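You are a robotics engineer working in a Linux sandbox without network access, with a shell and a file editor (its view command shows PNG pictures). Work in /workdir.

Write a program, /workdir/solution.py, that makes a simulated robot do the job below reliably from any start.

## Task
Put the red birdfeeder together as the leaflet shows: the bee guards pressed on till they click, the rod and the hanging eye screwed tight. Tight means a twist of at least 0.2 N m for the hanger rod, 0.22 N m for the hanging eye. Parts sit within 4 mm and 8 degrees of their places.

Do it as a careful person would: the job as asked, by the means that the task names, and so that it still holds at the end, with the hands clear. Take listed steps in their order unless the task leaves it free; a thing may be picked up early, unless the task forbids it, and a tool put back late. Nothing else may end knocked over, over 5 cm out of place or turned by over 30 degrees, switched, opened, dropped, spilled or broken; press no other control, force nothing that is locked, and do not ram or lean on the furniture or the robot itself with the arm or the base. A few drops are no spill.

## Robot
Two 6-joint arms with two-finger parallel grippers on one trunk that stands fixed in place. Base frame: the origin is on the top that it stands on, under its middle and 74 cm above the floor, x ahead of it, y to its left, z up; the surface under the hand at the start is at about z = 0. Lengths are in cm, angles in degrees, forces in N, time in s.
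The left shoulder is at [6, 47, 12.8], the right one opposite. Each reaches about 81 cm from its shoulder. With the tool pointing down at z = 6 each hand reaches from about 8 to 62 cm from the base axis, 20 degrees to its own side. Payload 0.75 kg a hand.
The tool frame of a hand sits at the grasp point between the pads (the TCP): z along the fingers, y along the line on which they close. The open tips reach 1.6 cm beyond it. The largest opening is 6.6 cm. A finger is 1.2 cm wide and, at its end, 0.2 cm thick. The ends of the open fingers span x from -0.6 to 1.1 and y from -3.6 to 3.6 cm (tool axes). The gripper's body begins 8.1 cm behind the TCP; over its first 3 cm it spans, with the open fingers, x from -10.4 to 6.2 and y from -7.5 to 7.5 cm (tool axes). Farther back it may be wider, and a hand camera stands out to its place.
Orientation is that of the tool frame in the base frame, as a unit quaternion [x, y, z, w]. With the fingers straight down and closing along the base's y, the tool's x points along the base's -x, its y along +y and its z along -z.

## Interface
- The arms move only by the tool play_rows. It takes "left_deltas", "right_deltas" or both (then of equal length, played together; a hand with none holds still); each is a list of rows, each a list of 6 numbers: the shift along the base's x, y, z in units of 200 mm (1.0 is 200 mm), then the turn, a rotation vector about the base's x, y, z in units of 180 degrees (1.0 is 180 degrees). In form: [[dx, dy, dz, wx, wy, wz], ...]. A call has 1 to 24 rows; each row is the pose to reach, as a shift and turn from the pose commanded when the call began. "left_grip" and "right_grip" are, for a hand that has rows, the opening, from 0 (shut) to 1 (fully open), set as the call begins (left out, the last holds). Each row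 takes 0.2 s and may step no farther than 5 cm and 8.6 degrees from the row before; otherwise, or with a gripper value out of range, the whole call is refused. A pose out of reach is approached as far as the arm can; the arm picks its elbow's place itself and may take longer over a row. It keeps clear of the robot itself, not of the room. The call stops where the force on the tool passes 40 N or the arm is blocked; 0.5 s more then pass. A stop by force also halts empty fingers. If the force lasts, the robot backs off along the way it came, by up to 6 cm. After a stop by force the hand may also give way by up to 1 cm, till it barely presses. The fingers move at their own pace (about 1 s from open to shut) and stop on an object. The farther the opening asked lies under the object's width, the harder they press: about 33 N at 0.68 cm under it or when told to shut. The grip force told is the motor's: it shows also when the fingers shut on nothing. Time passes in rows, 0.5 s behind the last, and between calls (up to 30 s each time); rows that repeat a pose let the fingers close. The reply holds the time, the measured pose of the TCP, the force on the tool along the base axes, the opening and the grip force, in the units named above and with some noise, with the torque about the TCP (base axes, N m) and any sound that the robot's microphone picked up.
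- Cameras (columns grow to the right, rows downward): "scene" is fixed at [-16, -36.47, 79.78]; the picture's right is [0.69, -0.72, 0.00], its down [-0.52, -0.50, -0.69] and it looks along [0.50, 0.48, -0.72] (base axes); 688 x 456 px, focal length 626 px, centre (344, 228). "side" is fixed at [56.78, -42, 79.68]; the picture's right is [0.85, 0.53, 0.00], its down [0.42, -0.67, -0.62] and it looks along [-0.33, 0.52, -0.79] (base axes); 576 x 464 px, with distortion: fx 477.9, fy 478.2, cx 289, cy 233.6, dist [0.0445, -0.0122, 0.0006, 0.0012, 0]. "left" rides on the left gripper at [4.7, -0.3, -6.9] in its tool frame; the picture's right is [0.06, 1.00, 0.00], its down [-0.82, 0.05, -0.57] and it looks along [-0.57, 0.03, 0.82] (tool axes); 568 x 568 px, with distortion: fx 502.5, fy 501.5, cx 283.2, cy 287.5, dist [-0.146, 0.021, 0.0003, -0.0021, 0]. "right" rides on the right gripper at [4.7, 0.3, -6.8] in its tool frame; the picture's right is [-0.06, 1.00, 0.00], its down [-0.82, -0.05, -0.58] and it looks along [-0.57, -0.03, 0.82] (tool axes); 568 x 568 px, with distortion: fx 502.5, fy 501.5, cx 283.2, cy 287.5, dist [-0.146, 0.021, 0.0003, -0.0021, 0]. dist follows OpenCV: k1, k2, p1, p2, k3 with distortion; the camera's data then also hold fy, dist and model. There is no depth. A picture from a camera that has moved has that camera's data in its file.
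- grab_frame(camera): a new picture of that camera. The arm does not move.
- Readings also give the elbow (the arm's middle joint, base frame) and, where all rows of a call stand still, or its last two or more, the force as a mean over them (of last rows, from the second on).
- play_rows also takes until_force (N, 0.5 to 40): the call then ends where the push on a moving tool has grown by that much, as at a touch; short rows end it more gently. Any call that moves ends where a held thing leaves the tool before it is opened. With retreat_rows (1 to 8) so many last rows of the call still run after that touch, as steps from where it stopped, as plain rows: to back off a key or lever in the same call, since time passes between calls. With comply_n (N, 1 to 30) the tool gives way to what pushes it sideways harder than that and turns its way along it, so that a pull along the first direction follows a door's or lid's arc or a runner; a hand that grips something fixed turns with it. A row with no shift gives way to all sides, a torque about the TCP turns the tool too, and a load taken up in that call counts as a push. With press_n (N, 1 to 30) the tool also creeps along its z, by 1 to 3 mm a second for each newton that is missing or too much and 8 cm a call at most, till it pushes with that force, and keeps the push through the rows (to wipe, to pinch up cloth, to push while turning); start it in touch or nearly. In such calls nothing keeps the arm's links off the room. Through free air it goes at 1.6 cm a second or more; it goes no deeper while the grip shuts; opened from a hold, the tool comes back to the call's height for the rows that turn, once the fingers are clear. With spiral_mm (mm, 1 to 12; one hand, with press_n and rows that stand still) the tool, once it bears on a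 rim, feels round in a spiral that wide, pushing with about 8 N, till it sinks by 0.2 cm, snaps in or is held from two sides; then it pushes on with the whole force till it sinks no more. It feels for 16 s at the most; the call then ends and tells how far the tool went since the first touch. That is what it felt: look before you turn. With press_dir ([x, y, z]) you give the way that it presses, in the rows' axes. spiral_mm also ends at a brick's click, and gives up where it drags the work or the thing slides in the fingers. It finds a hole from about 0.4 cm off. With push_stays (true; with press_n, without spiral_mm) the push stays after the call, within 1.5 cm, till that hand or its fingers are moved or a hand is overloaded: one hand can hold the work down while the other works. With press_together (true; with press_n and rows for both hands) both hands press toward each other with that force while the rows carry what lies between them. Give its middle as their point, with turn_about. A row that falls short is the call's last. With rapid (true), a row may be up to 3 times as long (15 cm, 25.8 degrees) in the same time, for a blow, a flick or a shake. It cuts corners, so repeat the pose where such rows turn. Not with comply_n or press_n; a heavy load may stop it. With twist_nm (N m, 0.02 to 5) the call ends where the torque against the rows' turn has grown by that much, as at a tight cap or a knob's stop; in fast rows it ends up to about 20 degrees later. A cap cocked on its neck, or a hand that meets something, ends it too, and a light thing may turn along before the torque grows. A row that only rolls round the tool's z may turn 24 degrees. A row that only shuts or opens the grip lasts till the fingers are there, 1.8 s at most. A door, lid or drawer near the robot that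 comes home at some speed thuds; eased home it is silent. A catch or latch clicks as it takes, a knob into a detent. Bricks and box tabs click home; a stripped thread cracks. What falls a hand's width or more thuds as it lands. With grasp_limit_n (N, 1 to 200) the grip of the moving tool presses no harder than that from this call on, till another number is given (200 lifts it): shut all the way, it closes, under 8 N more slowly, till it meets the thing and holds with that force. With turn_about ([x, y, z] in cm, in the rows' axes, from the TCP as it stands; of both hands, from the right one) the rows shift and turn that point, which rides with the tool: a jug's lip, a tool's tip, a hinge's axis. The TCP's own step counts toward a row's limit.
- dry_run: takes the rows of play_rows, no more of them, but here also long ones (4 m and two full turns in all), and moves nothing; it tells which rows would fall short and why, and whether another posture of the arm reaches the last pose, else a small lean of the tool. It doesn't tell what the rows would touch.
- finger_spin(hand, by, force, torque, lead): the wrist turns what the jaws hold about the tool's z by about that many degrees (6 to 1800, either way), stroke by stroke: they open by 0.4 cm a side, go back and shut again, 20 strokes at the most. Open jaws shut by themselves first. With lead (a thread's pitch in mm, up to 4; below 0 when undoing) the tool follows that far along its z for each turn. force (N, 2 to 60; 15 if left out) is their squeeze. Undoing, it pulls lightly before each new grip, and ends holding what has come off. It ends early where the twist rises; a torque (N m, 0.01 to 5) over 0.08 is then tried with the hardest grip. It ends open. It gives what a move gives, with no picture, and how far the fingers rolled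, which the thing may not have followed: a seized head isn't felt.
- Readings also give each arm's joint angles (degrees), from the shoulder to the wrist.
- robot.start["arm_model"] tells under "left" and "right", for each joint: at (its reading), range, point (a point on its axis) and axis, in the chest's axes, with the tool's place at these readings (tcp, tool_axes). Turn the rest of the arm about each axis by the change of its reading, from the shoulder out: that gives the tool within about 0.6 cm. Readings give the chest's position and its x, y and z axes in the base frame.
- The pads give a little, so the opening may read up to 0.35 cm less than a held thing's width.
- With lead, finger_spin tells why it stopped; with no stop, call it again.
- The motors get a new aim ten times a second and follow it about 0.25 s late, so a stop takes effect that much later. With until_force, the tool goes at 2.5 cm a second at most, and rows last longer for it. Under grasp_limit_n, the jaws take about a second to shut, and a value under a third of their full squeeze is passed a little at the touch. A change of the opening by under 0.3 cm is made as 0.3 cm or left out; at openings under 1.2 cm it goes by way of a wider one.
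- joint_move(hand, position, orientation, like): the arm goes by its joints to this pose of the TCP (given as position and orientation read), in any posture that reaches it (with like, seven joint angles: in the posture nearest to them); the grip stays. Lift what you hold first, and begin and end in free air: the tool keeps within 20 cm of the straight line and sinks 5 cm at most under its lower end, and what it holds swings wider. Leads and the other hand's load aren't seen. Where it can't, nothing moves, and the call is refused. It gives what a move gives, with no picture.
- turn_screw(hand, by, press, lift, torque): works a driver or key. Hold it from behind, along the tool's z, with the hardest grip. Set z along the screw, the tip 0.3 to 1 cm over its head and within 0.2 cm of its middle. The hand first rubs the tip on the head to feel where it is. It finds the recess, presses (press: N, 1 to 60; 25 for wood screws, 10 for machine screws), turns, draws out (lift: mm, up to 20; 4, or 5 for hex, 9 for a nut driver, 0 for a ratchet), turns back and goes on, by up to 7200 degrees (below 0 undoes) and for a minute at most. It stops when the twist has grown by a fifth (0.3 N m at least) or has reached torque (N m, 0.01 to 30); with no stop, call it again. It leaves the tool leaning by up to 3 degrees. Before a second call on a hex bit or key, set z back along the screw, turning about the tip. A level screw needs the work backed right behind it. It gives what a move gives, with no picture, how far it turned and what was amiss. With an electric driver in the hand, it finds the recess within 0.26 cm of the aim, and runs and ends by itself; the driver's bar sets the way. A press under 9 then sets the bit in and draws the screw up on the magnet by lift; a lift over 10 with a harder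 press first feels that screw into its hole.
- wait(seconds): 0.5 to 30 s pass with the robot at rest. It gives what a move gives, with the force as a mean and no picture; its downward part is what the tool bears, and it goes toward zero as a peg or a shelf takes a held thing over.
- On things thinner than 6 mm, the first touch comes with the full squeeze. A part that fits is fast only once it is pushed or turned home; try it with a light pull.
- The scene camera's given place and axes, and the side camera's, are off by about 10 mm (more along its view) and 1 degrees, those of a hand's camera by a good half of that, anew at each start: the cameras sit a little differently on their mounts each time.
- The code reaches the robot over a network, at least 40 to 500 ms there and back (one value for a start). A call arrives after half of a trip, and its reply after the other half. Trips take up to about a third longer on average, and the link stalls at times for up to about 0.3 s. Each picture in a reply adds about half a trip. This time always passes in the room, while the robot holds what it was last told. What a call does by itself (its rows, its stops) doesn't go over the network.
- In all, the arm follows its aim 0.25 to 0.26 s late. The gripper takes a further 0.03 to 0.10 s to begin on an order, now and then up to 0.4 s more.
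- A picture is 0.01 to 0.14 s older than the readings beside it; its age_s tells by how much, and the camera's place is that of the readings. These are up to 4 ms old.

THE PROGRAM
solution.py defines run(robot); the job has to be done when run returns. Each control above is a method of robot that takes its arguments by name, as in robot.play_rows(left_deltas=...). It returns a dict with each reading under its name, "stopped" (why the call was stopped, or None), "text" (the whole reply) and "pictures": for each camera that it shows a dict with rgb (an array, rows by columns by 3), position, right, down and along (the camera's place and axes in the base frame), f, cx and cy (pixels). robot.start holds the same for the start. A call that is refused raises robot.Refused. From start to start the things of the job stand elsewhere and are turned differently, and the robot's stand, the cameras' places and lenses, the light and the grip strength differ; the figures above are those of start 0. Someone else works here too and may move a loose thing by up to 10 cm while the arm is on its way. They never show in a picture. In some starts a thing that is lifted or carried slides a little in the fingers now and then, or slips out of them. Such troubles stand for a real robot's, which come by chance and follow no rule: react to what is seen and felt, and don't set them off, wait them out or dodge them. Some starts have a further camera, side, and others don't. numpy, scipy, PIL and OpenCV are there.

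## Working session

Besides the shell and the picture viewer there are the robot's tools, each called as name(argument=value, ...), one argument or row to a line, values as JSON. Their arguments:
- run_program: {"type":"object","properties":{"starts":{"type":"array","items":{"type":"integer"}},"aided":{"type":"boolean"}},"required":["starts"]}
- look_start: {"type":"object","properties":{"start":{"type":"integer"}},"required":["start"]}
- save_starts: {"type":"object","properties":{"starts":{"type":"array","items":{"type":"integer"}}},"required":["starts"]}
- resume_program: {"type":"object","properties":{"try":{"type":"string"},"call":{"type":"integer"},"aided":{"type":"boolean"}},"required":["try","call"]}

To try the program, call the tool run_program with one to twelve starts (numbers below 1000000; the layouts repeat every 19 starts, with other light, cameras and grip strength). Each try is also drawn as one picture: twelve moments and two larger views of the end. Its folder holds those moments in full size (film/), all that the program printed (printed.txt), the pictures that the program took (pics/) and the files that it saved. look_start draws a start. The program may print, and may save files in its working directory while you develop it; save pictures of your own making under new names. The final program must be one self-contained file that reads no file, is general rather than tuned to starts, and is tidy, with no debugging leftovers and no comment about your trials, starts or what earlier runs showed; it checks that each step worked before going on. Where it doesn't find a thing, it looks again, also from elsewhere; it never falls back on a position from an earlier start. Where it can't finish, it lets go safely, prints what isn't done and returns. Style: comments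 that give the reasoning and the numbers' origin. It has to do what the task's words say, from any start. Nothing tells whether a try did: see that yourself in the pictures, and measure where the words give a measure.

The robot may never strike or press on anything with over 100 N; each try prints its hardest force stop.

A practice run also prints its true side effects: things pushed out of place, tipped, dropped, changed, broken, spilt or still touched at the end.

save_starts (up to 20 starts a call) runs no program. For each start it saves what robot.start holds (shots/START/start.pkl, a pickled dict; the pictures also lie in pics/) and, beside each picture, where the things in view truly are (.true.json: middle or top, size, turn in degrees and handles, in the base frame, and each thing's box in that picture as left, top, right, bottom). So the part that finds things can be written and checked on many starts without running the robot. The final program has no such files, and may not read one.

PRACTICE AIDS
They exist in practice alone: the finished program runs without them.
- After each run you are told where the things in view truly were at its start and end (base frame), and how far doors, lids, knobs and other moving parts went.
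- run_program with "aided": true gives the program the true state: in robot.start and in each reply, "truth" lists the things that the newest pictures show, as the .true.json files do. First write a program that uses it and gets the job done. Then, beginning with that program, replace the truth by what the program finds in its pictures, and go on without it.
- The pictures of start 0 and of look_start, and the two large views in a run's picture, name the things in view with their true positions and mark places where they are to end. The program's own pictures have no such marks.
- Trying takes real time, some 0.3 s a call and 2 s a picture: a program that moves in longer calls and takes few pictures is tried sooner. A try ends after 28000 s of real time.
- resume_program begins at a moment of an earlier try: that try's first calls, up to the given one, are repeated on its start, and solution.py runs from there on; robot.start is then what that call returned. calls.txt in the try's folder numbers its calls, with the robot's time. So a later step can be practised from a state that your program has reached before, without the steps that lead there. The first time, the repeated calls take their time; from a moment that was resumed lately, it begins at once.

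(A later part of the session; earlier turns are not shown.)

```bash
cd /workdir && ls -la . src dev && cat build.sh && cat src/10_head.py src/20_arm.py
```

```text
.:
total 68
drwxr-xr-x  9 agent agent  4096 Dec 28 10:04 .
drwxr-xr-x 22 root  root   4096 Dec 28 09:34 ..
drwxr-xr-x  2 agent agent  4096 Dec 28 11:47 __pycache__
-rwxr-xr-x  1 agent agent   254 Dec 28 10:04 build.sh
drwxr-xr-x  3 agent agent  4096 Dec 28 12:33 dev
drwxr-xr-x  2 agent agent  4096 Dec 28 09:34 pics
drwxr-xr-x 29 agent agent  4096 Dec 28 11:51 runs
drwxr-xr-x 21 agent agent  4096 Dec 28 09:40 shots
-rw-r--r--  1 agent agent 19066 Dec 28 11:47 solution.py
drwxr-xr-x  2 agent agent  4096 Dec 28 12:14 src
drwxr-xr-x  3 agent agent  4096 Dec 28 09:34 start0

dev:
total 148
drwxr-xr-x 3 agent agent 4096 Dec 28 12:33 .
drwxr-xr-x 9 agent agent 4096 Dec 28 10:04 ..
-rw-r--r-- 1 agent agent  490 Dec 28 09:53 an1.py
-rw-r--r-- 1 agent agent 4261 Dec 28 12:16 cals.pkl
-rw-r--r-- 1 agent agent 1766 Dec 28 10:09 e1.py
-rw-r--r-- 1 agent agent 1999 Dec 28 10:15 e2.py
-rw-r--r-- 1 agent agent 1010 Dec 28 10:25 e3.py
-rw-r--r-- 1 agent agent  693 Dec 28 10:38 e4.py
-rw-r--r-- 1 agent agent 1934 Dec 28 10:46 e5.py
-rw-r--r-- 1 agent agent  735 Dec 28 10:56 e6.py
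-rw-r--r-- 1 agent agent 3433 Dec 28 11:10 e7.py
-rw-r--r-- 1 agent agent 1039 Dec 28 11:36 e8.py
-rw-r--r-- 1 agent agent 1379 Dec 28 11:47 e9.py
-rw-r--r-- 1 agent agent 1687 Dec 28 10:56 exp_common.py
-rw-r--r-- 1 agent agent 1411 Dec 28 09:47 kin.py
-rw-r--r-- 1 agent agent 1593 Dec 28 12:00 lay.py
-rw-r--r-- 1 agent agent 2385 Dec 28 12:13 lib.py
-rw-r--r-- 1 agent agent  230 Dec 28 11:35 look1.py
-rw-r--r-- 1 agent agent  874 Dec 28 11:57 look2.py
-rw-r--r-- 1 agent agent  786 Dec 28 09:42 mont.py
drwxr-xr-x 2 agent agent 4096 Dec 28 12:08 out
-rw-r--r-- 1 agent agent 2161 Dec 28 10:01 study.py
-rw-r--r-- 1 agent agent 2818 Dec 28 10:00 study2.py
-rw-r--r-- 1 agent agent  300 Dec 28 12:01 t1.py
-rw-r--r-- 1 agent agent  820 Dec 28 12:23 t10.py
-rw-r--r-- 1 agent agent  861 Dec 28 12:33 t11.py
-rw-r--r-- 1 agent agent  917 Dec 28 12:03 t2.py
-rw-r--r-- 1 agent agent  673 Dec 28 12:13 t3.py
-rw-r--r-- 1 agent agent 1214 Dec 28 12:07 t4.py
-rw-r--r-- 1 agent agent 2554 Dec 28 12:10 t5.py
-rw-r--r-- 1 agent agent  570 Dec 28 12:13 t6.py
-rw-r--r-- 1 agent agent  471 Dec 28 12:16 t7.py
-rw-r--r-- 1 agent agent  937 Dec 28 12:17 t8.py
-rw-r--r-- 1 agent agent  417 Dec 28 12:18 t9.py
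-rw-r--r-- 1 agent agent  931 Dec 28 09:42 tab.py
-rw-r--r-- 1 agent agent 3858 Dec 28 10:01 vis.py

src:
total 48
drwxr-xr-x 2 agent agent  4096 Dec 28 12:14 .
drwxr-xr-x 9 agent agent  4096 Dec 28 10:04 ..
-rw-r--r-- 1 agent agent  1353 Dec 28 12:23 10_head.py
-rw-r--r-- 1 agent agent 13647 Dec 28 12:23 20_arm.py
-rw-r--r-- 1 agent agent  3777 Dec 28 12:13 30_shot.py
-rw-r--r-- 1 agent agent 11075 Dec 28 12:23 40_find.py
-rw-r--r-- 1 agent agent  4062 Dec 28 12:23 50_calibrate.py
#!/bin/bash
# ./build.sh            -> final program;  ./build.sh dev/e1.py -> library + experiment
cd /workdir
if [ -z "$1" ]; then cat src/*.py > solution.py; else cat src/*.py dev/exp_common.py "$@" > solution.py; fi
python3 -m py_compile solution.py
from dataclasses import dataclass

import cv2
import numpy as np
from scipy.spatial import ConvexHull
from scipy.spatial.transform import Rotation

UP = np.array([0.0, 0.0, 1.0])


class Trouble(Exception):
    """A step that didn't work and that the caller may try again."""


def unit(v):
    return v / np.linalg.norm(v, axis=-1, keepdims=True)


def turn(vector):
    """Rotation matrix of a rotation vector in degrees."""
    return cv2.Rodrigues(np.radians(np.asarray(vector, float)))[0]


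def turn_of(matrix):
    """Rotation vector in degrees of a rotation matrix."""
    return Rotation.from_matrix(matrix).as_rotvec(degrees=True)


def heading(degrees):
    return np.array([np.cos(np.radians(degrees)), np.sin(np.radians(degrees)), 0.0])


def bearing(v):
    return float(np.degrees(np.arctan2(v[1], v[0])))


def wrap(degrees, period=360.0):
    return (degrees + period / 2) % period - period / 2


def ramp(value, low, high):
    return np.clip((value - low) / (high - low), 0, 1)


def at_height(p, z):
    return np.array([p[0], p[1], z], float)


def apart(a, b):
    """Distance as seen from above."""
    return float(np.hypot(a[0] - b[0], a[1] - b[1]))


def tool_axes(yaw, lean=0.0):
    """Fingers down and the camera looking toward yaw; lean swings the tips that way."""
    return turn([0, 0, yaw]) @ turn([0, 180 - lean, 0])


# ------------------------------------------------------------------ the arms

MOVING = [0, 1, 3, 4, 5, 6]      # the third of the seven readings is no joint here
# Half the angle by which each joint trails its command through friction, in
# degrees, measured by moving to and fro in small steps.
SLACK = np.array([0.27, 0.52, 0.44, 0.12, 0.10, 0.20])
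# N m for each degree that a joint is commanded beyond its place, measured by pressing on the table.
STIFFNESS = np.array([1.7, 4.5, 3.5, 1.0, 1.15, 1.0])
# The most that is asked between shoulder and wrist, in cm; the straight arm has 60.6.
STRETCH = 59.3
# What the readings don't know of an arm, and how large each error tends to be: the zero of the
# six joints and the tilt of its foot (degrees), the place of its foot (cm), and the place (cm)
# and turn (degrees) of the camera on its mount.
LIKELY = np.array([1.5, 0.5, 0.5, 3, 1.5, 4] + [0.3] * 5 + [0.6] * 6)


def camera_of(picture):
    axes = np.c_[picture["right"], picture["down"], picture["along"]]
    return np.array(picture["position"], float), Rotation.from_matrix(axes).as_matrix()


class Arm:
    """One arm: its kinematics, the errors of its readings, and moves in true coordinates."""

    def __init__(self, robot, side):
        self.robot, self.side = robot, side
        model, start = robot.start["arm_model"][side], robot.start
        chest = np.array(start["chest position"])
        self.q0 = np.array(model["at"])[MOVING]
        self.limits = np.array(model["range"])[MOVING]
        self.points = np.array(model["point"])[MOVING] + chest
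        self.axes = unit(np.array(model["axis"])[MOVING])
        self.tcp0 = np.array(model["tcp"]) + chest
        self.tool0 = Rotation.from_matrix(np.array(model["tool_axes"]).T).as_matrix()
        self.shoulder = self.points[1]
        self.clockwise = np.sign(self.axes[5] @ self.tool0[:, 2])       # the arms count in mirror image
        self.links = np.linalg.norm(np.diff(np.r_[self.points[[1, 2, 4]], [self.tcp0]], axis=0), axis=1)
        self.errors = np.zeros(len(LIKELY))
        self.trail = np.zeros(6)        # where each joint's command lies within its slack
        self.strain = np.zeros(6)       # the share of each command that makes the present push
        self.load = self.held = None    # the part in the hand, and its foot in the tool frame
        self.take(start)
        self.command = self.q.copy()
        c, R = camera_of(start["pictures"][side])
        self.camera = (c - self.read_p) @ self.read_R, self.read_R.T @ R      # in the tool frame, as read

    def take(self, reply):
        """Keep the readings of a reply."""
        side = self.side
        self.read_p = np.array(reply[side + "_position"], float)
        self.read_R = Rotation.from_quat(reply[side + "_orientation"]).as_matrix()
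        self.q = np.array(reply[side + "_joint angles"], float)[MOVING]
        self.width = reply[side + "_grip_width"]
        self.force = np.array(reply[side + "_ft_force"], float)
        self.torque = np.array(reply[side + "_ft_torque"], float)

    def chain(self, q):
        """Tool pose, and a point and the direction of each joint's axis, at angles q."""
        R, t, points, axes = np.eye(3), np.zeros(3), [], []
        for point, axis, angle in zip(self.points, self.axes, q - self.q0):
            points.append(R @ point + t)
            axes.append(R @ axis)
            step = turn(axis * angle)
            t, R = t + R @ (point - step @ point), R @ step
        return R @ self.tcp0 + t, R @ self.tool0, np.array(points), np.array(axes)

    def jacobian(self, q):
        """Tool shift (cm) and turn (degrees) per degree of each joint."""
        p, _, points, axes = self.chain(q)
        return np.vstack([np.radians(np.cross(axes, p - points)).T, axes.T])

    def solve(self, p, R, q):
        """True joint angles near q for a pose, or None where there are none."""
        q = np.array(q, float)
        for _ in range(40):
            p1, R1 = self.chain(q)[:2]
            miss = np.r_[p - p1, turn_of(R @ R1.T)]
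            if np.abs(miss).max() < 1e-3:
                return q
            J = self.jacobian(q)
            step = np.linalg.solve(J.T @ J + 1e-5 * np.eye(6), J.T @ miss)
            q += step * min(1.0, 25 / np.abs(step).max())
        return None

    def wrist(self, p, R):
        """From the shoulder to the wrist."""
        return p - self.links[2] * R[..., 2] - self.shoulder

    def awkward(self, p, R):
        """How hard the arm finds these poses, from 0 to about 1; infinite near a joint's limit."""
        wrist, along = self.wrist(p, R), R[..., 2]
        far, across = np.linalg.norm(wrist, axis=-1), unit(np.cross(UP, wrist))
        dip = np.arccos(np.minimum(far / self.links[:2].sum(), 1))[..., None]
        forearm = np.cos(dip) * unit(wrist) + np.sin(dip) * np.cross(across, unit(wrist))
        hinge = np.cross(forearm, along)
        bend = np.degrees(np.arccos(np.clip((forearm * along).sum(-1), -1, 1)))
        twist = np.degrees(np.arctan2((along * across).sum(-1), (hinge * across).sum(-1)))
        roll = np.degrees(np.arctan2((hinge * R[..., 0]).sum(-1), (hinge * R[..., 1]).sum(-1)))
        fine = (far > 16) & (far < STRETCH) & (bend > 25) & (bend < 118) & (abs(twist) < 110) & (abs(roll) < 155)
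        return np.where(fine, (roll / 155) ** 2 + 0.5 * ramp(far, STRETCH - 5, STRETCH), np.inf)

    def within_reach(self, p, R):
        """The pose's place, drawn in toward the shoulder as far as the arm's length asks."""
        wrist = self.wrist(p, R)
        most = np.sqrt((STRETCH + 0.5) ** 2 - wrist[2] ** 2)
        return p - at_height(wrist, 0) * max(1 - most / np.hypot(*wrist[:2]), 0)

    def corrected(self, joints, p, R, errors):
        """Where a pose that was read with the joints' axes at joints lies under these errors."""
        for point, axis, angle in zip(joints[0][::-1], joints[1][::-1], errors[5::-1]):
            step = turn(axis * angle)
            p, R = point + step @ (p - point), step @ R
        tilt = turn([errors[6], errors[7], 0])
        return self.shoulder + errors[8:11] + tilt @ (p - self.shoulder), tilt @ R

    def pose(self):
        return self.corrected(self.chain(self.q)[2:], self.read_p, self.read_R, self.errors)

    def reckon(self):
        """Make sure of the commanded pose. Rows are relative to it, and a stop moves it untold."""
        p0, R0 = self.chain(self.q)[:2]
        p1, R1 = self.chain(self.command)[:2]
        turned = Rotation.from_matrix(R1 @ R0.T @ self.read_R)
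        try:
            self.take(self.robot.joint_move(
                hand=self.side, position=(self.read_p + p1 - p0).tolist(),
                orientation=turned.as_quat().tolist(), like=np.insert(self.q, 2, 0).tolist()))
        except self.robot.Refused:
            pass

    def play(self, commands, opening=None, **options):
        """Command these joint angles in turn, in as few rows as the rows' limits allow."""
        if opening is not None:
            options[self.side + "_grip"] = float(np.clip(opening / 6.6, 0, 1))
        way = [self.command]
        for q in commands:
            (p0, R0), (p1, R1) = self.chain(way[-1])[:2], self.chain(q)[:2]
            if np.allclose(q[:5], way[-1][:5]):
                size = abs(q[5] - way[-1][5]) / 23.5
            else:
                size = max(np.linalg.norm(p1 - p0) / 4.7, np.linalg.norm(turn_of(R1 @ R0.T)) / 8.3)
            way += list(np.linspace(way[-1], q, int(size) + 2)[1:])
        for first in range(0, len(way) - 1, 24):
            part, lag = np.array(way[first:first + 25]), self.command - self.q
            (p0, R0), *poses = [self.chain(q)[:2] for q in part]
            rows = [np.r_[(p - p0) / 20, turn_of(R @ R0.T) / 180].tolist() for p, R in poses]
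            reply = self.robot.play_rows(**{self.side + "_deltas": rows}, **options)
            self.take(reply)
            self.command = part[-1]
            if reply["stopped"]:
                # The command stays on the way, as far along as the tool got.
                fine = np.concatenate([np.linspace(a, b, 30) for a, b in zip(part, part[1:])])
                self.command = fine[np.linalg.norm(fine - self.q - lag, axis=1).argmin()]
                break
        return reply

    def go(self, goals, opening=None, **options):
        """Take the joints through these readings, adding the slack wherever one turns back."""
        q, trail, commands = self.q, self.trail, []
        lag = self.command - self.strain - self.q - trail * SLACK
        for goal in goals:
            trail = np.clip(trail + (goal - q) / 0.04, -1, 1)
            commands.append(goal + lag + trail * SLACK)
            q = goal
        self.trail, self.strain = trail, np.zeros(6)
        return self.play(commands, opening, **options)

    def roll(self, p, R):
        """The tool's yaw against the arm's own direction, which is what the last joint has to give."""
        return wrap(bearing(-R[:, 0]) - bearing(p - self.shoulder))

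    def line(self, start, goal, step=4.2):
        """Poses on the straight line to goal, turning the way round that the wrist allows."""
        (p0, R0), (p1, R1) = start, goal
        spin = (self.roll(p1, R1) - self.roll(p0, R0)
                + wrap(bearing(p1 - self.shoulder) - bearing(p0 - self.shoulder)))
        swing = turn_of(turn([0, 0, -spin]) @ R1 @ R0.T)
        n = int(max(np.linalg.norm(p1 - p0) / step, np.hypot(spin, np.linalg.norm(swing)) / 7.5)) + 1
        return [(p0 + (p1 - p0) * s, turn([0, 0, spin * s]) @ turn(swing * s) @ R0)
                for s in np.arange(1, n + 1) / n]

    def follow(self, path, opening=None, **options):
        """Take the true tool through a list of poses."""
        q = here = self.solve(*self.pose(), self.q + self.errors[:6])
        goals = []
        for p, R in path:
            q = self.solve(p, R, q)
            if q is None or (q - self.errors[:6] < self.limits[:, 0]).any() or (q - self.errors[:6] > self.limits[:, 1]).any():
                raise Trouble("a pose is out of reach")
            goals.append(self.q + q - here)
        return self.go(goals, opening, **options)

    def move(self, p, R=None, step=4.2, opening=None, **options):
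        here = self.pose()
        goal = np.asarray(p, float), here[1] if R is None else R
        return self.follow(self.line(here, goal, step), opening, **options)

    def arc(self, spot):
        """The way a point of the tool goes for each cm that the shoulder lets it sink."""
        _, _, points, axes = self.chain(self.q + self.errors[:6])
        way = np.cross(axes[1], spot - points[1])
        return -way / way[2]

    def aim(self, target, point=(0, 0, 0), within=0.04, tries=5):
        """Set a point of the tool where sinking will bring it to target; gives the miss that is left.

        Only the wrist moves: its joints stick least, and 3 mm at the tips are under a degree for them.
        """
        for attempt in range(tries + 1):
            p, R = self.pose()
            spot = p + R @ point
            miss = (target - spot - self.arc((spot + target) / 2) * (spot[2] - target[2]))[:2]
            if np.linalg.norm(miss) < within or attempt == tries:
                return float(np.linalg.norm(miss))
            _, _, points, axes = self.chain(self.q + self.errors[:6])
            lever = np.radians(np.cross(axes[3:5], spot - points[3:5]))[:, :2].T
            change = np.zeros(6)
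            change[3:5] = np.clip(np.linalg.solve(lever, miss), -2, 2)
            change[np.abs(change) < 0.06] = 0
            self.go([self.q + change])

    def sink(self, depth, step=0.5, **options):
        """Go down by the shoulder alone: one sliding joint gives a clean arc, three give a zigzag."""
        change = np.zeros(6)
        change[1] = -depth / self.jacobian(self.q)[2, 1]
        n = int(abs(depth) / step) + 1
        return self.go([self.q + change * k / n for k in range(1, n + 1)], **options)

    def push(self, force, rows=3, **options):
        """Bear with this force on what the tool rests on, by commanding the soft joints beyond it.

        At rest on something, friction fades from the joints, so their slack is let out too.
        """
        strain = np.degrees(self.jacobian(self.q)[:3]).T @ force / 100 / STIFFNESS
        goal = self.command + strain - self.strain - self.trail * SLACK
        self.strain, self.trail = strain, np.zeros(6)
        return self.play(list(np.linspace(self.command, goal, rows + 1)[1:]) + [goal] * 2, **options)

    def bear(self, force):
        """Push, and make good once or twice what the reading shows to be missing along the push."""
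        asked = np.array(force, float)
        for _ in range(3):
            reply = self.push(asked)
            missing = (force + self.force) @ unit(asked)
            if reply["stopped"] or abs(missing) < 2.5:
                break
            asked += missing * unit(asked)
        return reply

    def spin(self, degrees, step=23.0, **options):
        """Turn the last joint alone, clockwise; any push stays."""
        goal = self.command.copy()
        goal[5] += degrees * self.clockwise
        return self.play(np.linspace(self.command, goal, int(abs(degrees) / step) + 2)[1:], **options)

    def spin_left(self):
        """How far the last joint can still turn clockwise, short of its limit of 175 degrees."""
        return 168 - self.q[5] * self.clockwise

    def grip(self, opening, **options):
        return self.play([self.command], opening, **options)

    def look(self):
        return Shot(self, self.robot.grab_frame(camera=self.side)["pictures"][self.side])
```

```bash
cd /workdir && cat src/30_shot.py src/40_find.py
```

```text
# --------------------------------------------------------------- the pictures

class Shot:
    """A picture from a hand's camera, placed with the arm's present calibration."""

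    def __init__(self, arm, picture):
        self.arm = arm
        self.focal = np.array([picture["f"], picture.get("fy", picture["f"])])
        self.middle = np.array([picture["cx"], picture["cy"]], float)
        self.dist = np.array(picture.get("dist", np.zeros(5)), float)
        self.read_c, self.read_R = camera_of(picture)
        # An arm creeps a little after its move, so the picture holds the freshest reading of the tool.
        arm.read_R = self.read_R @ arm.camera[1].T
        arm.read_p = self.read_c - arm.read_R @ arm.camera[0]
        self.read_tool = arm.read_p, arm.read_R
        self.joints = arm.chain(arm.q)[2:]
        # The table is grey and fills most of the view: dividing by its colour takes out
        # the camera's brightness and cast, and leaves the table at about 1.
        rgb = picture["rgb"].astype(np.float32)
        some = rgb[::4, ::4].reshape(-1, 3)
        grey = some[(some.min(1) > 0.7 * some.max(1)) & (some.max(1) > 80)]
        self.rgb = rgb / (np.median(grey, 0) if len(grey) > 200 else np.float32(150))
        self.tints = {}
        self.place()

    def tint(self, colour):
        if colour not in self.tints:
            self.tints[colour] = tint(self.rgb, colour)
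        return self.tints[colour]

    def posed(self, errors):
        """The camera's place and axes under the given errors of its arm."""
        return self.arm.corrected(self.joints, self.read_c + self.read_R @ errors[11:14],
                                  self.read_R @ turn(errors[14:]), errors)

    def place(self):
        self.c, self.R = self.posed(self.arm.errors)
        self.tool = self.arm.corrected(self.joints, *self.read_tool, self.arm.errors)

    def project(self, points):
        """Pixels of points of the base frame; far outside the picture where there are none."""
        X = (np.asarray(points, float) - self.c) @ self.R
        depth = np.maximum(X[..., 2], 0.1)
        x, y = X[..., 0] / depth, X[..., 1] / depth
        k1, k2, p1, p2, k3 = self.dist
        r = np.minimum(x * x + y * y, 1.3)      # beyond this the lens formula folds back
        gain = 1 + r * (k1 + r * (k2 + r * k3))
        bent = np.stack([x * gain + 2 * p1 * x * y + p2 * (r + 2 * x * x),
                         y * gain + p1 * (r + 2 * y * y) + 2 * p2 * x * y], -1)
        return np.where((r < 1.3)[..., None], bent * self.focal + self.middle, -999.0)

    def rays(self, pixels):
        """Lines of sight in the camera's own axes, with a depth of 1."""
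        K = np.array([[self.focal[0], 0, self.middle[0]], [0, self.focal[1], self.middle[1]], [0, 0, 1]])
        flat = cv2.undistortPointsIter(np.array(pixels, float).reshape(-1, 1, 2), K, self.dist,
                                       None, None, (3, 30, 1e-9)).reshape(-1, 2)
        return np.c_[flat, np.ones(len(flat))]

    def on_level(self, pixels, z):
        sight = self.rays(pixels) @ self.R.T
        return self.c + sight * (z - self.c[2]) / np.minimum(sight[:, 2:], -0.05)

    def read(self, pixels, image=None):
        pixels = np.asarray(pixels, np.float32)
        return cv2.remap(self.rgb if image is None else image, pixels[..., 0], pixels[..., 1],
                         cv2.INTER_LINEAR, borderMode=cv2.BORDER_CONSTANT, borderValue=0)

    def from_above(self, low, high, z, step, image=None):
        """The level z as a map: rows run along x and columns along y."""
        x, y = np.meshgrid(np.arange(low[0], high[0], step), np.arange(low[1], high[1], step), indexing="ij")
        return self.read(self.project(np.stack([x, y, np.full_like(x, z)], -1)), image)


# ------------------------------------------------------------- finding things

def circle(r, z, n=32):
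    angles = np.arange(n) * 2 * np.pi / n
    return np.c_[r * np.cos(angles), r * np.sin(angles), np.full(n, z)]


def drum(r, low, high):
    return np.r_[circle(r, low), circle(r, high)]


def hoop(r, thickness, n=24):
    """A level ring of round wire about the origin, in convex pieces."""
    cuts = [np.array([(r + x) * spoke + y * UP for x, y, _ in circle(thickness / 2, 0, 8)])
            for spoke in circle(1, 0, n)]
    return [np.r_[cuts[k - 1], cuts[k]] for k in range(n)]


def tint(rgb, name):
    """How much each pixel looks like the named colour, from 0 to 1."""
    r, g, b = rgb[..., 0], rgb[..., 1], rgb[..., 2]
    if name == "red":
        return ramp((r - np.maximum(g, b)) / (r + 0.1), 0.15, 0.5)
    if name == "yellow":        # guards and brass
        return ramp((g - b) / (g + 0.1), 0.12, 0.45) * ramp(r / (g + 0.01), 0.8, 0.95) * ramp(g / (r + 0.01), 0.35, 0.5)
    if name == "green":
        return ramp((g - np.maximum(r, b)) / (g + 0.1), 0.05, 0.3)
    if name == "white":
        return ramp(rgb.min(-1), 0.5, 0.75) * ramp(rgb.min(-1) / (rgb.max(-1) + 0.01), 0.6, 0.75)
    if name == "black":
        return ramp(rgb.max(-1), 0.9, 0.45)
    return 1 - (r + g) / 2      # "dim", and not clipped, so that a hole's edge stays where it is


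def summit(three):
    """Where the parabola through three neighbours peaks."""
    return float(np.clip((three[2] - three[0]) / max(4 * three[1] - 2 * three[0] - 2 * three[2], 1e-9), -1, 1))


def match(shot, image, shape, place, reach, band=0.15):
    """Slide the outline of a shape (convex pieces about place) over an image, by reach at most.

    Gives the place where the image steps most across the outline, and that step. Only a
    narrow band along the outline counts, so a finger that hides a piece of it does no harm.
    """
    points, cuts = np.concatenate(shape), np.cumsum([len(piece) for piece in shape])[:-1]
    middle = points.mean(0)
    for _ in range(2):
        corners = shot.project(place + points)
        if corners.min() < -900:
            return place, 0.0
        scale = shot.focal[0] / ((place + middle - shot.c) @ shot.R[:, 2])
        blur, play = max(band * scale, 1.3), int(reach * scale) + 2
        low = np.floor(corners.min(0) - 2.5 * blur)
        size = (np.ceil(corners.max(0) + 2.5 * blur) - low + 1).astype(int)
        fine = np.zeros(size[::-1] * 3, np.uint8)
        for piece in np.split(np.rint(((corners - low) * 3 + 1) * 16).astype(np.int32), cuts):
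            cv2.fillConvexPoly(fine, cv2.convexHull(piece), 255, cv2.LINE_8, 4)
        mask = cv2.resize(fine, tuple(size), interpolation=cv2.INTER_AREA).astype(np.float32) / 255
        kernel = cv2.GaussianBlur(mask, (0, 0), blur / 3) - cv2.GaussianBlur(mask, (0, 0), blur)
        window = cv2.getRectSubPix(image, tuple(size + 2 * play), tuple(low + (size - 1) / 2))
        steps = cv2.matchTemplate(window, kernel / (kernel * mask).sum(), cv2.TM_CCORR)
        row, column = np.array(np.unravel_index(steps[1:-1, 1:-1].argmax(), (2 * play - 1,) * 2)) + 1
        shift = np.array([column + summit(steps[row, column - 1:column + 2]),
                          row + summit(steps[row - 1:row + 2, column])]) - play
        place = shot.on_level(shot.project(place + middle) + shift, place[2] + middle[2])[0] - middle
        reach = min(reach, band)
    return place, float(steps[row, column])


# The stretch of table that the two arms can work on, and the cell size of maps of it.
LOW, HIGH, CELL = np.array([-4.0, -56.0]), np.array([68.0, 64.0]), 0.25


@dataclass(eq=False)
class Kind:
    """A kind of part. Heights count from its foot."""
    name: str
    colour: str
    probe: tuple            # points that have its colour, and the share of them that has to show it
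    body: tuple = None      # its outline in convex pieces, and the least step of colour across that
    hole: tuple = None      # its bore's radius and height, and the radius of the plain rim
    mark: tuple = None      # what gives it away from afar: a colour, inner and outer radius, height
    radius: float = 0.0
    height: float = 0.0
    grip: float = 0.0       # the TCP's height when it is gripped
    width: float = 0.0      # the opening that is then read
    round: bool = True

    def shows(self, shot, place, yaw=0.0):
        points, share = self.probe
        pixels = shot.project(place + points @ turn([0, 0, yaw]).T)
        return shot.read(pixels[None], shot.tint(self.colour)).mean() / share

    def find(self, shot):
        """All parts of this kind that a picture shows on the table."""
        colour, inner, outer, z = self.mark
        n = int((outer + 0.7) / CELL)
        far = np.hypot(*np.mgrid[-n:n + 1, -n:n + 1]) * CELL
        mark = (far >= inner) & (far <= outer)
        around = ~mark & (far >= inner - 0.7) & (far <= outer + 0.7)
        votes = cv2.filter2D(shot.from_above(LOW, HIGH, z, CELL, shot.tint(colour)), -1,
                             mark / mark.sum() - around / around.sum())
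        peaks = np.argwhere((votes > 0.15) & (votes >= cv2.dilate(votes, np.ones((2 * n + 1,) * 2))))
        parts = []
        for guess in np.c_[LOW + peaks * CELL, np.zeros(len(peaks))]:
            # Seen flatter than 35 degrees, things hide their own holes and lie too far off to measure.
            if apart(guess, shot.c) < 1.43 * shot.c[2] and self.shows(shot, guess) > 0.6:
                part = self.measure(shot, guess, 0.7 if self.round else 2.0)
                if part and all(apart(part.place, other.place) > 1 for other in parts):
                    parts.append(part)
        return parts

    def outline(self, shot, place, reach, yaw):
        """Fit the outline; where the part isn't round, in finer and finer turns about yaw."""
        sweeps = [[0]] if self.round else [range(0, 360, 20)] * (yaw is None) + [(-14, -7, 0, 7, 14), (-3, 0, 3)]
        yaw = yaw or 0.0
        for sweep in sweeps:
            fits = [(*match(shot, shot.tint(self.colour), [piece @ turn([0, 0, yaw + by]).T for piece in self.body[0]],
                            place, reach), yaw + by) for by in sweep]
            place, step, yaw = max(fits, key=lambda fit: fit[1])
            reach = 0.4
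        return place, step, yaw

    def measure(self, shot, guess, reach, yaw=None, held=False):
        """The part whose foot lies within about reach of guess, or None.

        The fingers hide much of a held part's outline and shade it, and its hole shows
        whatever lies below, so less is asked of it.
        """
        place, strict = np.array(guess, float), 0.4 if held else 1.0
        if self.body and not (held and self.hole):
            place, step, yaw = self.outline(shot, place, reach, yaw)
            DBG.append((self.name, 'body', step))
            if step < strict * self.body[1]:
                return None
            reach = 0.25
        if self.hole:
            r, z, rim = self.hole
            if held:
                own = np.median(shot.read(shot.project(place + circle(rim, z))[None])[0], 0)
                unlike = ramp(np.abs(shot.rgb - own).max(-1) / own.max(), 0.05, 0.25)
                place, step = match(shot, unlike, [circle(r, z)], place, reach, band=0.06)
                DBG.append((self.name, 'held', step))
                return Part(self, place) if step > 0.3 else None
            place, step = match(shot, shot.tint("dim"), [circle(r, z)], place, reach, band=min(0.12, r * 0.6))
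            light = 1 - shot.read(shot.project(place + circle(rim, z))[None], shot.tint("dim"))
            DBG.append((self.name, 'hole', step / max(np.median(light), 0.01), light.min() / max(np.median(light), 0.01)))
            if step < 0.33 * np.median(light) or light.min() < 0.7 * np.median(light):
                return None
        DBG.append((self.name, 'probe', self.shows(shot, place, yaw or 0.0)))
        return Part(self, place, yaw or 0.0) if self.shows(shot, place, yaw or 0.0) > strict else None

DBG = []

@dataclass(eq=False)
class Part:
    kind: Kind
    place: np.ndarray       # the middle of its foot
    yaw: float = 0.0
    sure: bool = False      # whether two pictures agree on it


# The parts' sizes were measured in close-ups of the hand cameras.
DISH = Kind("dish", "red", (circle(9.55, 1.8), 0.3), body=([piece + 1.8 * UP for piece in hoop(9.55, 0.7)], 0.25),
            mark=("red", 9.25, 9.85, 1.8), radius=10.0, height=6.9, grip=5.0, width=1.15)
COVER = Kind("cover", "red", (np.r_[circle(2.5, 1.2), circle(4, 1.2)], 0.5), hole=(0.66, 2.9, 1.1),
             mark=("dim", 0, 0.66, 2.9), radius=7.45, height=2.9, grip=3.3, width=2.9)
FLOWER = Kind("flower", "white", (circle(0.9, 0.95), 0.9), hole=(0.44, 0.85, 0.75),
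              mark=("dim", 0, 0.44, 0.85), radius=1.75, height=1.3, grip=2.0, width=3.25)
GUARD = Kind("bee guard", "yellow", (circle(0.4, 1.73), 0.6), hole=(0.18, 1.73, 0.38),
             body=([np.r_[drum(0.73, 0, 1.4), circle(0.5, 1.73)]], 0.6),
             mark=("yellow", 0, 0.8, 0.9), radius=0.75, height=1.73, grip=2.4, width=1.35)
# The rod is gripped by its knurled base, with its top 0.4 cm short of the palm: its collar slips.
ROD = Kind("rod", "yellow", (np.r_[circle(1, 2.2, 8), circle(0.6, 7, 8)], 0.6),
           body=([drum(1.3, 0, 2.2), drum(0.4, 2.2, 6.6), drum(0.9, 6.6, 7.0), drum(0.3, 7.0, 11.0)], 0.3),
           mark=("yellow", 0, 1.4, 1.1), radius=1.35, height=11.0, grip=3.3, width=2.55)
MOAT = Kind("moat", "green", (circle(2.1, 2.4), 0.6), hole=(0.36, 2.6, 0.58),
            body=([np.r_[circle(2.2, 0), circle(2.45, 2.4)]], 0.3),
            mark=("green", 0, 2.5, 1.3), radius=2.5, height=2.6, grip=3.0, width=4.85)
# The eye is a barrel with a ring on top. Its yaw is the way that the ring spans, or points as it lies.
EYE_BODY = [drum(1.28, 0, 1.9)] + [piece @ turn([90, 0, 0]) + 3.4 * UP for piece in hoop(1.37, 0.6, 16)]
EYE = Kind("eye", "black", (circle(0.8, 1.9), 0.55), body=(EYE_BODY, 0.3),
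           mark=("black", 0, 1.4, 1.0), radius=1.7, height=5.1, grip=2.1, width=2.45, round=False)
LYING_EYE = Kind("lying eye", "black", (circle(0.7, 1.25) - [0.8, 0, 0], 0.4),
                 body=([(piece - 2.55 * UP)[:, [2, 0, 1]] + 1.25 * UP for piece in EYE_BODY], 0.35),
                 mark=("black", 0, 1.6, 1.25), radius=2.7, height=2.6, grip=2.2, width=2.45, round=False)
LOOSE = [COVER, FLOWER, GUARD, ROD, MOAT, EYE, LYING_EYE]

# What the parts go onto, each with its foot at its top, where the part first meets it.
POST = Kind("post", "yellow", (circle(0.1, -0.3), 0.3), body=([drum(0.6, -4.5, -1.5), drum(0.3, -1.5, 0)], 0.3))
STUD = Kind("stud", "yellow", (circle(0.1, -0.3), 0.3), body=([circle(0.6, -1.5), drum(0.3, -1.5, 0)], 0.3))
PEG = Kind("peg", "red", (circle(0.3, 0), 1e-3), hole=(0.16, 0.0, 0.27))
ROD_TOP = Kind("rod's top", "yellow", (circle(0.1, -0.5), 0.3), body=([drum(0.9, -4.4, -4), drum(0.3, -4, 0)], 0.3))
ROD_TIP = Kind("rod's tip", "yellow", (circle(0.1, -0.5), 0.3), body=([drum(0.3, -1.2, 0)], 0.3))
```

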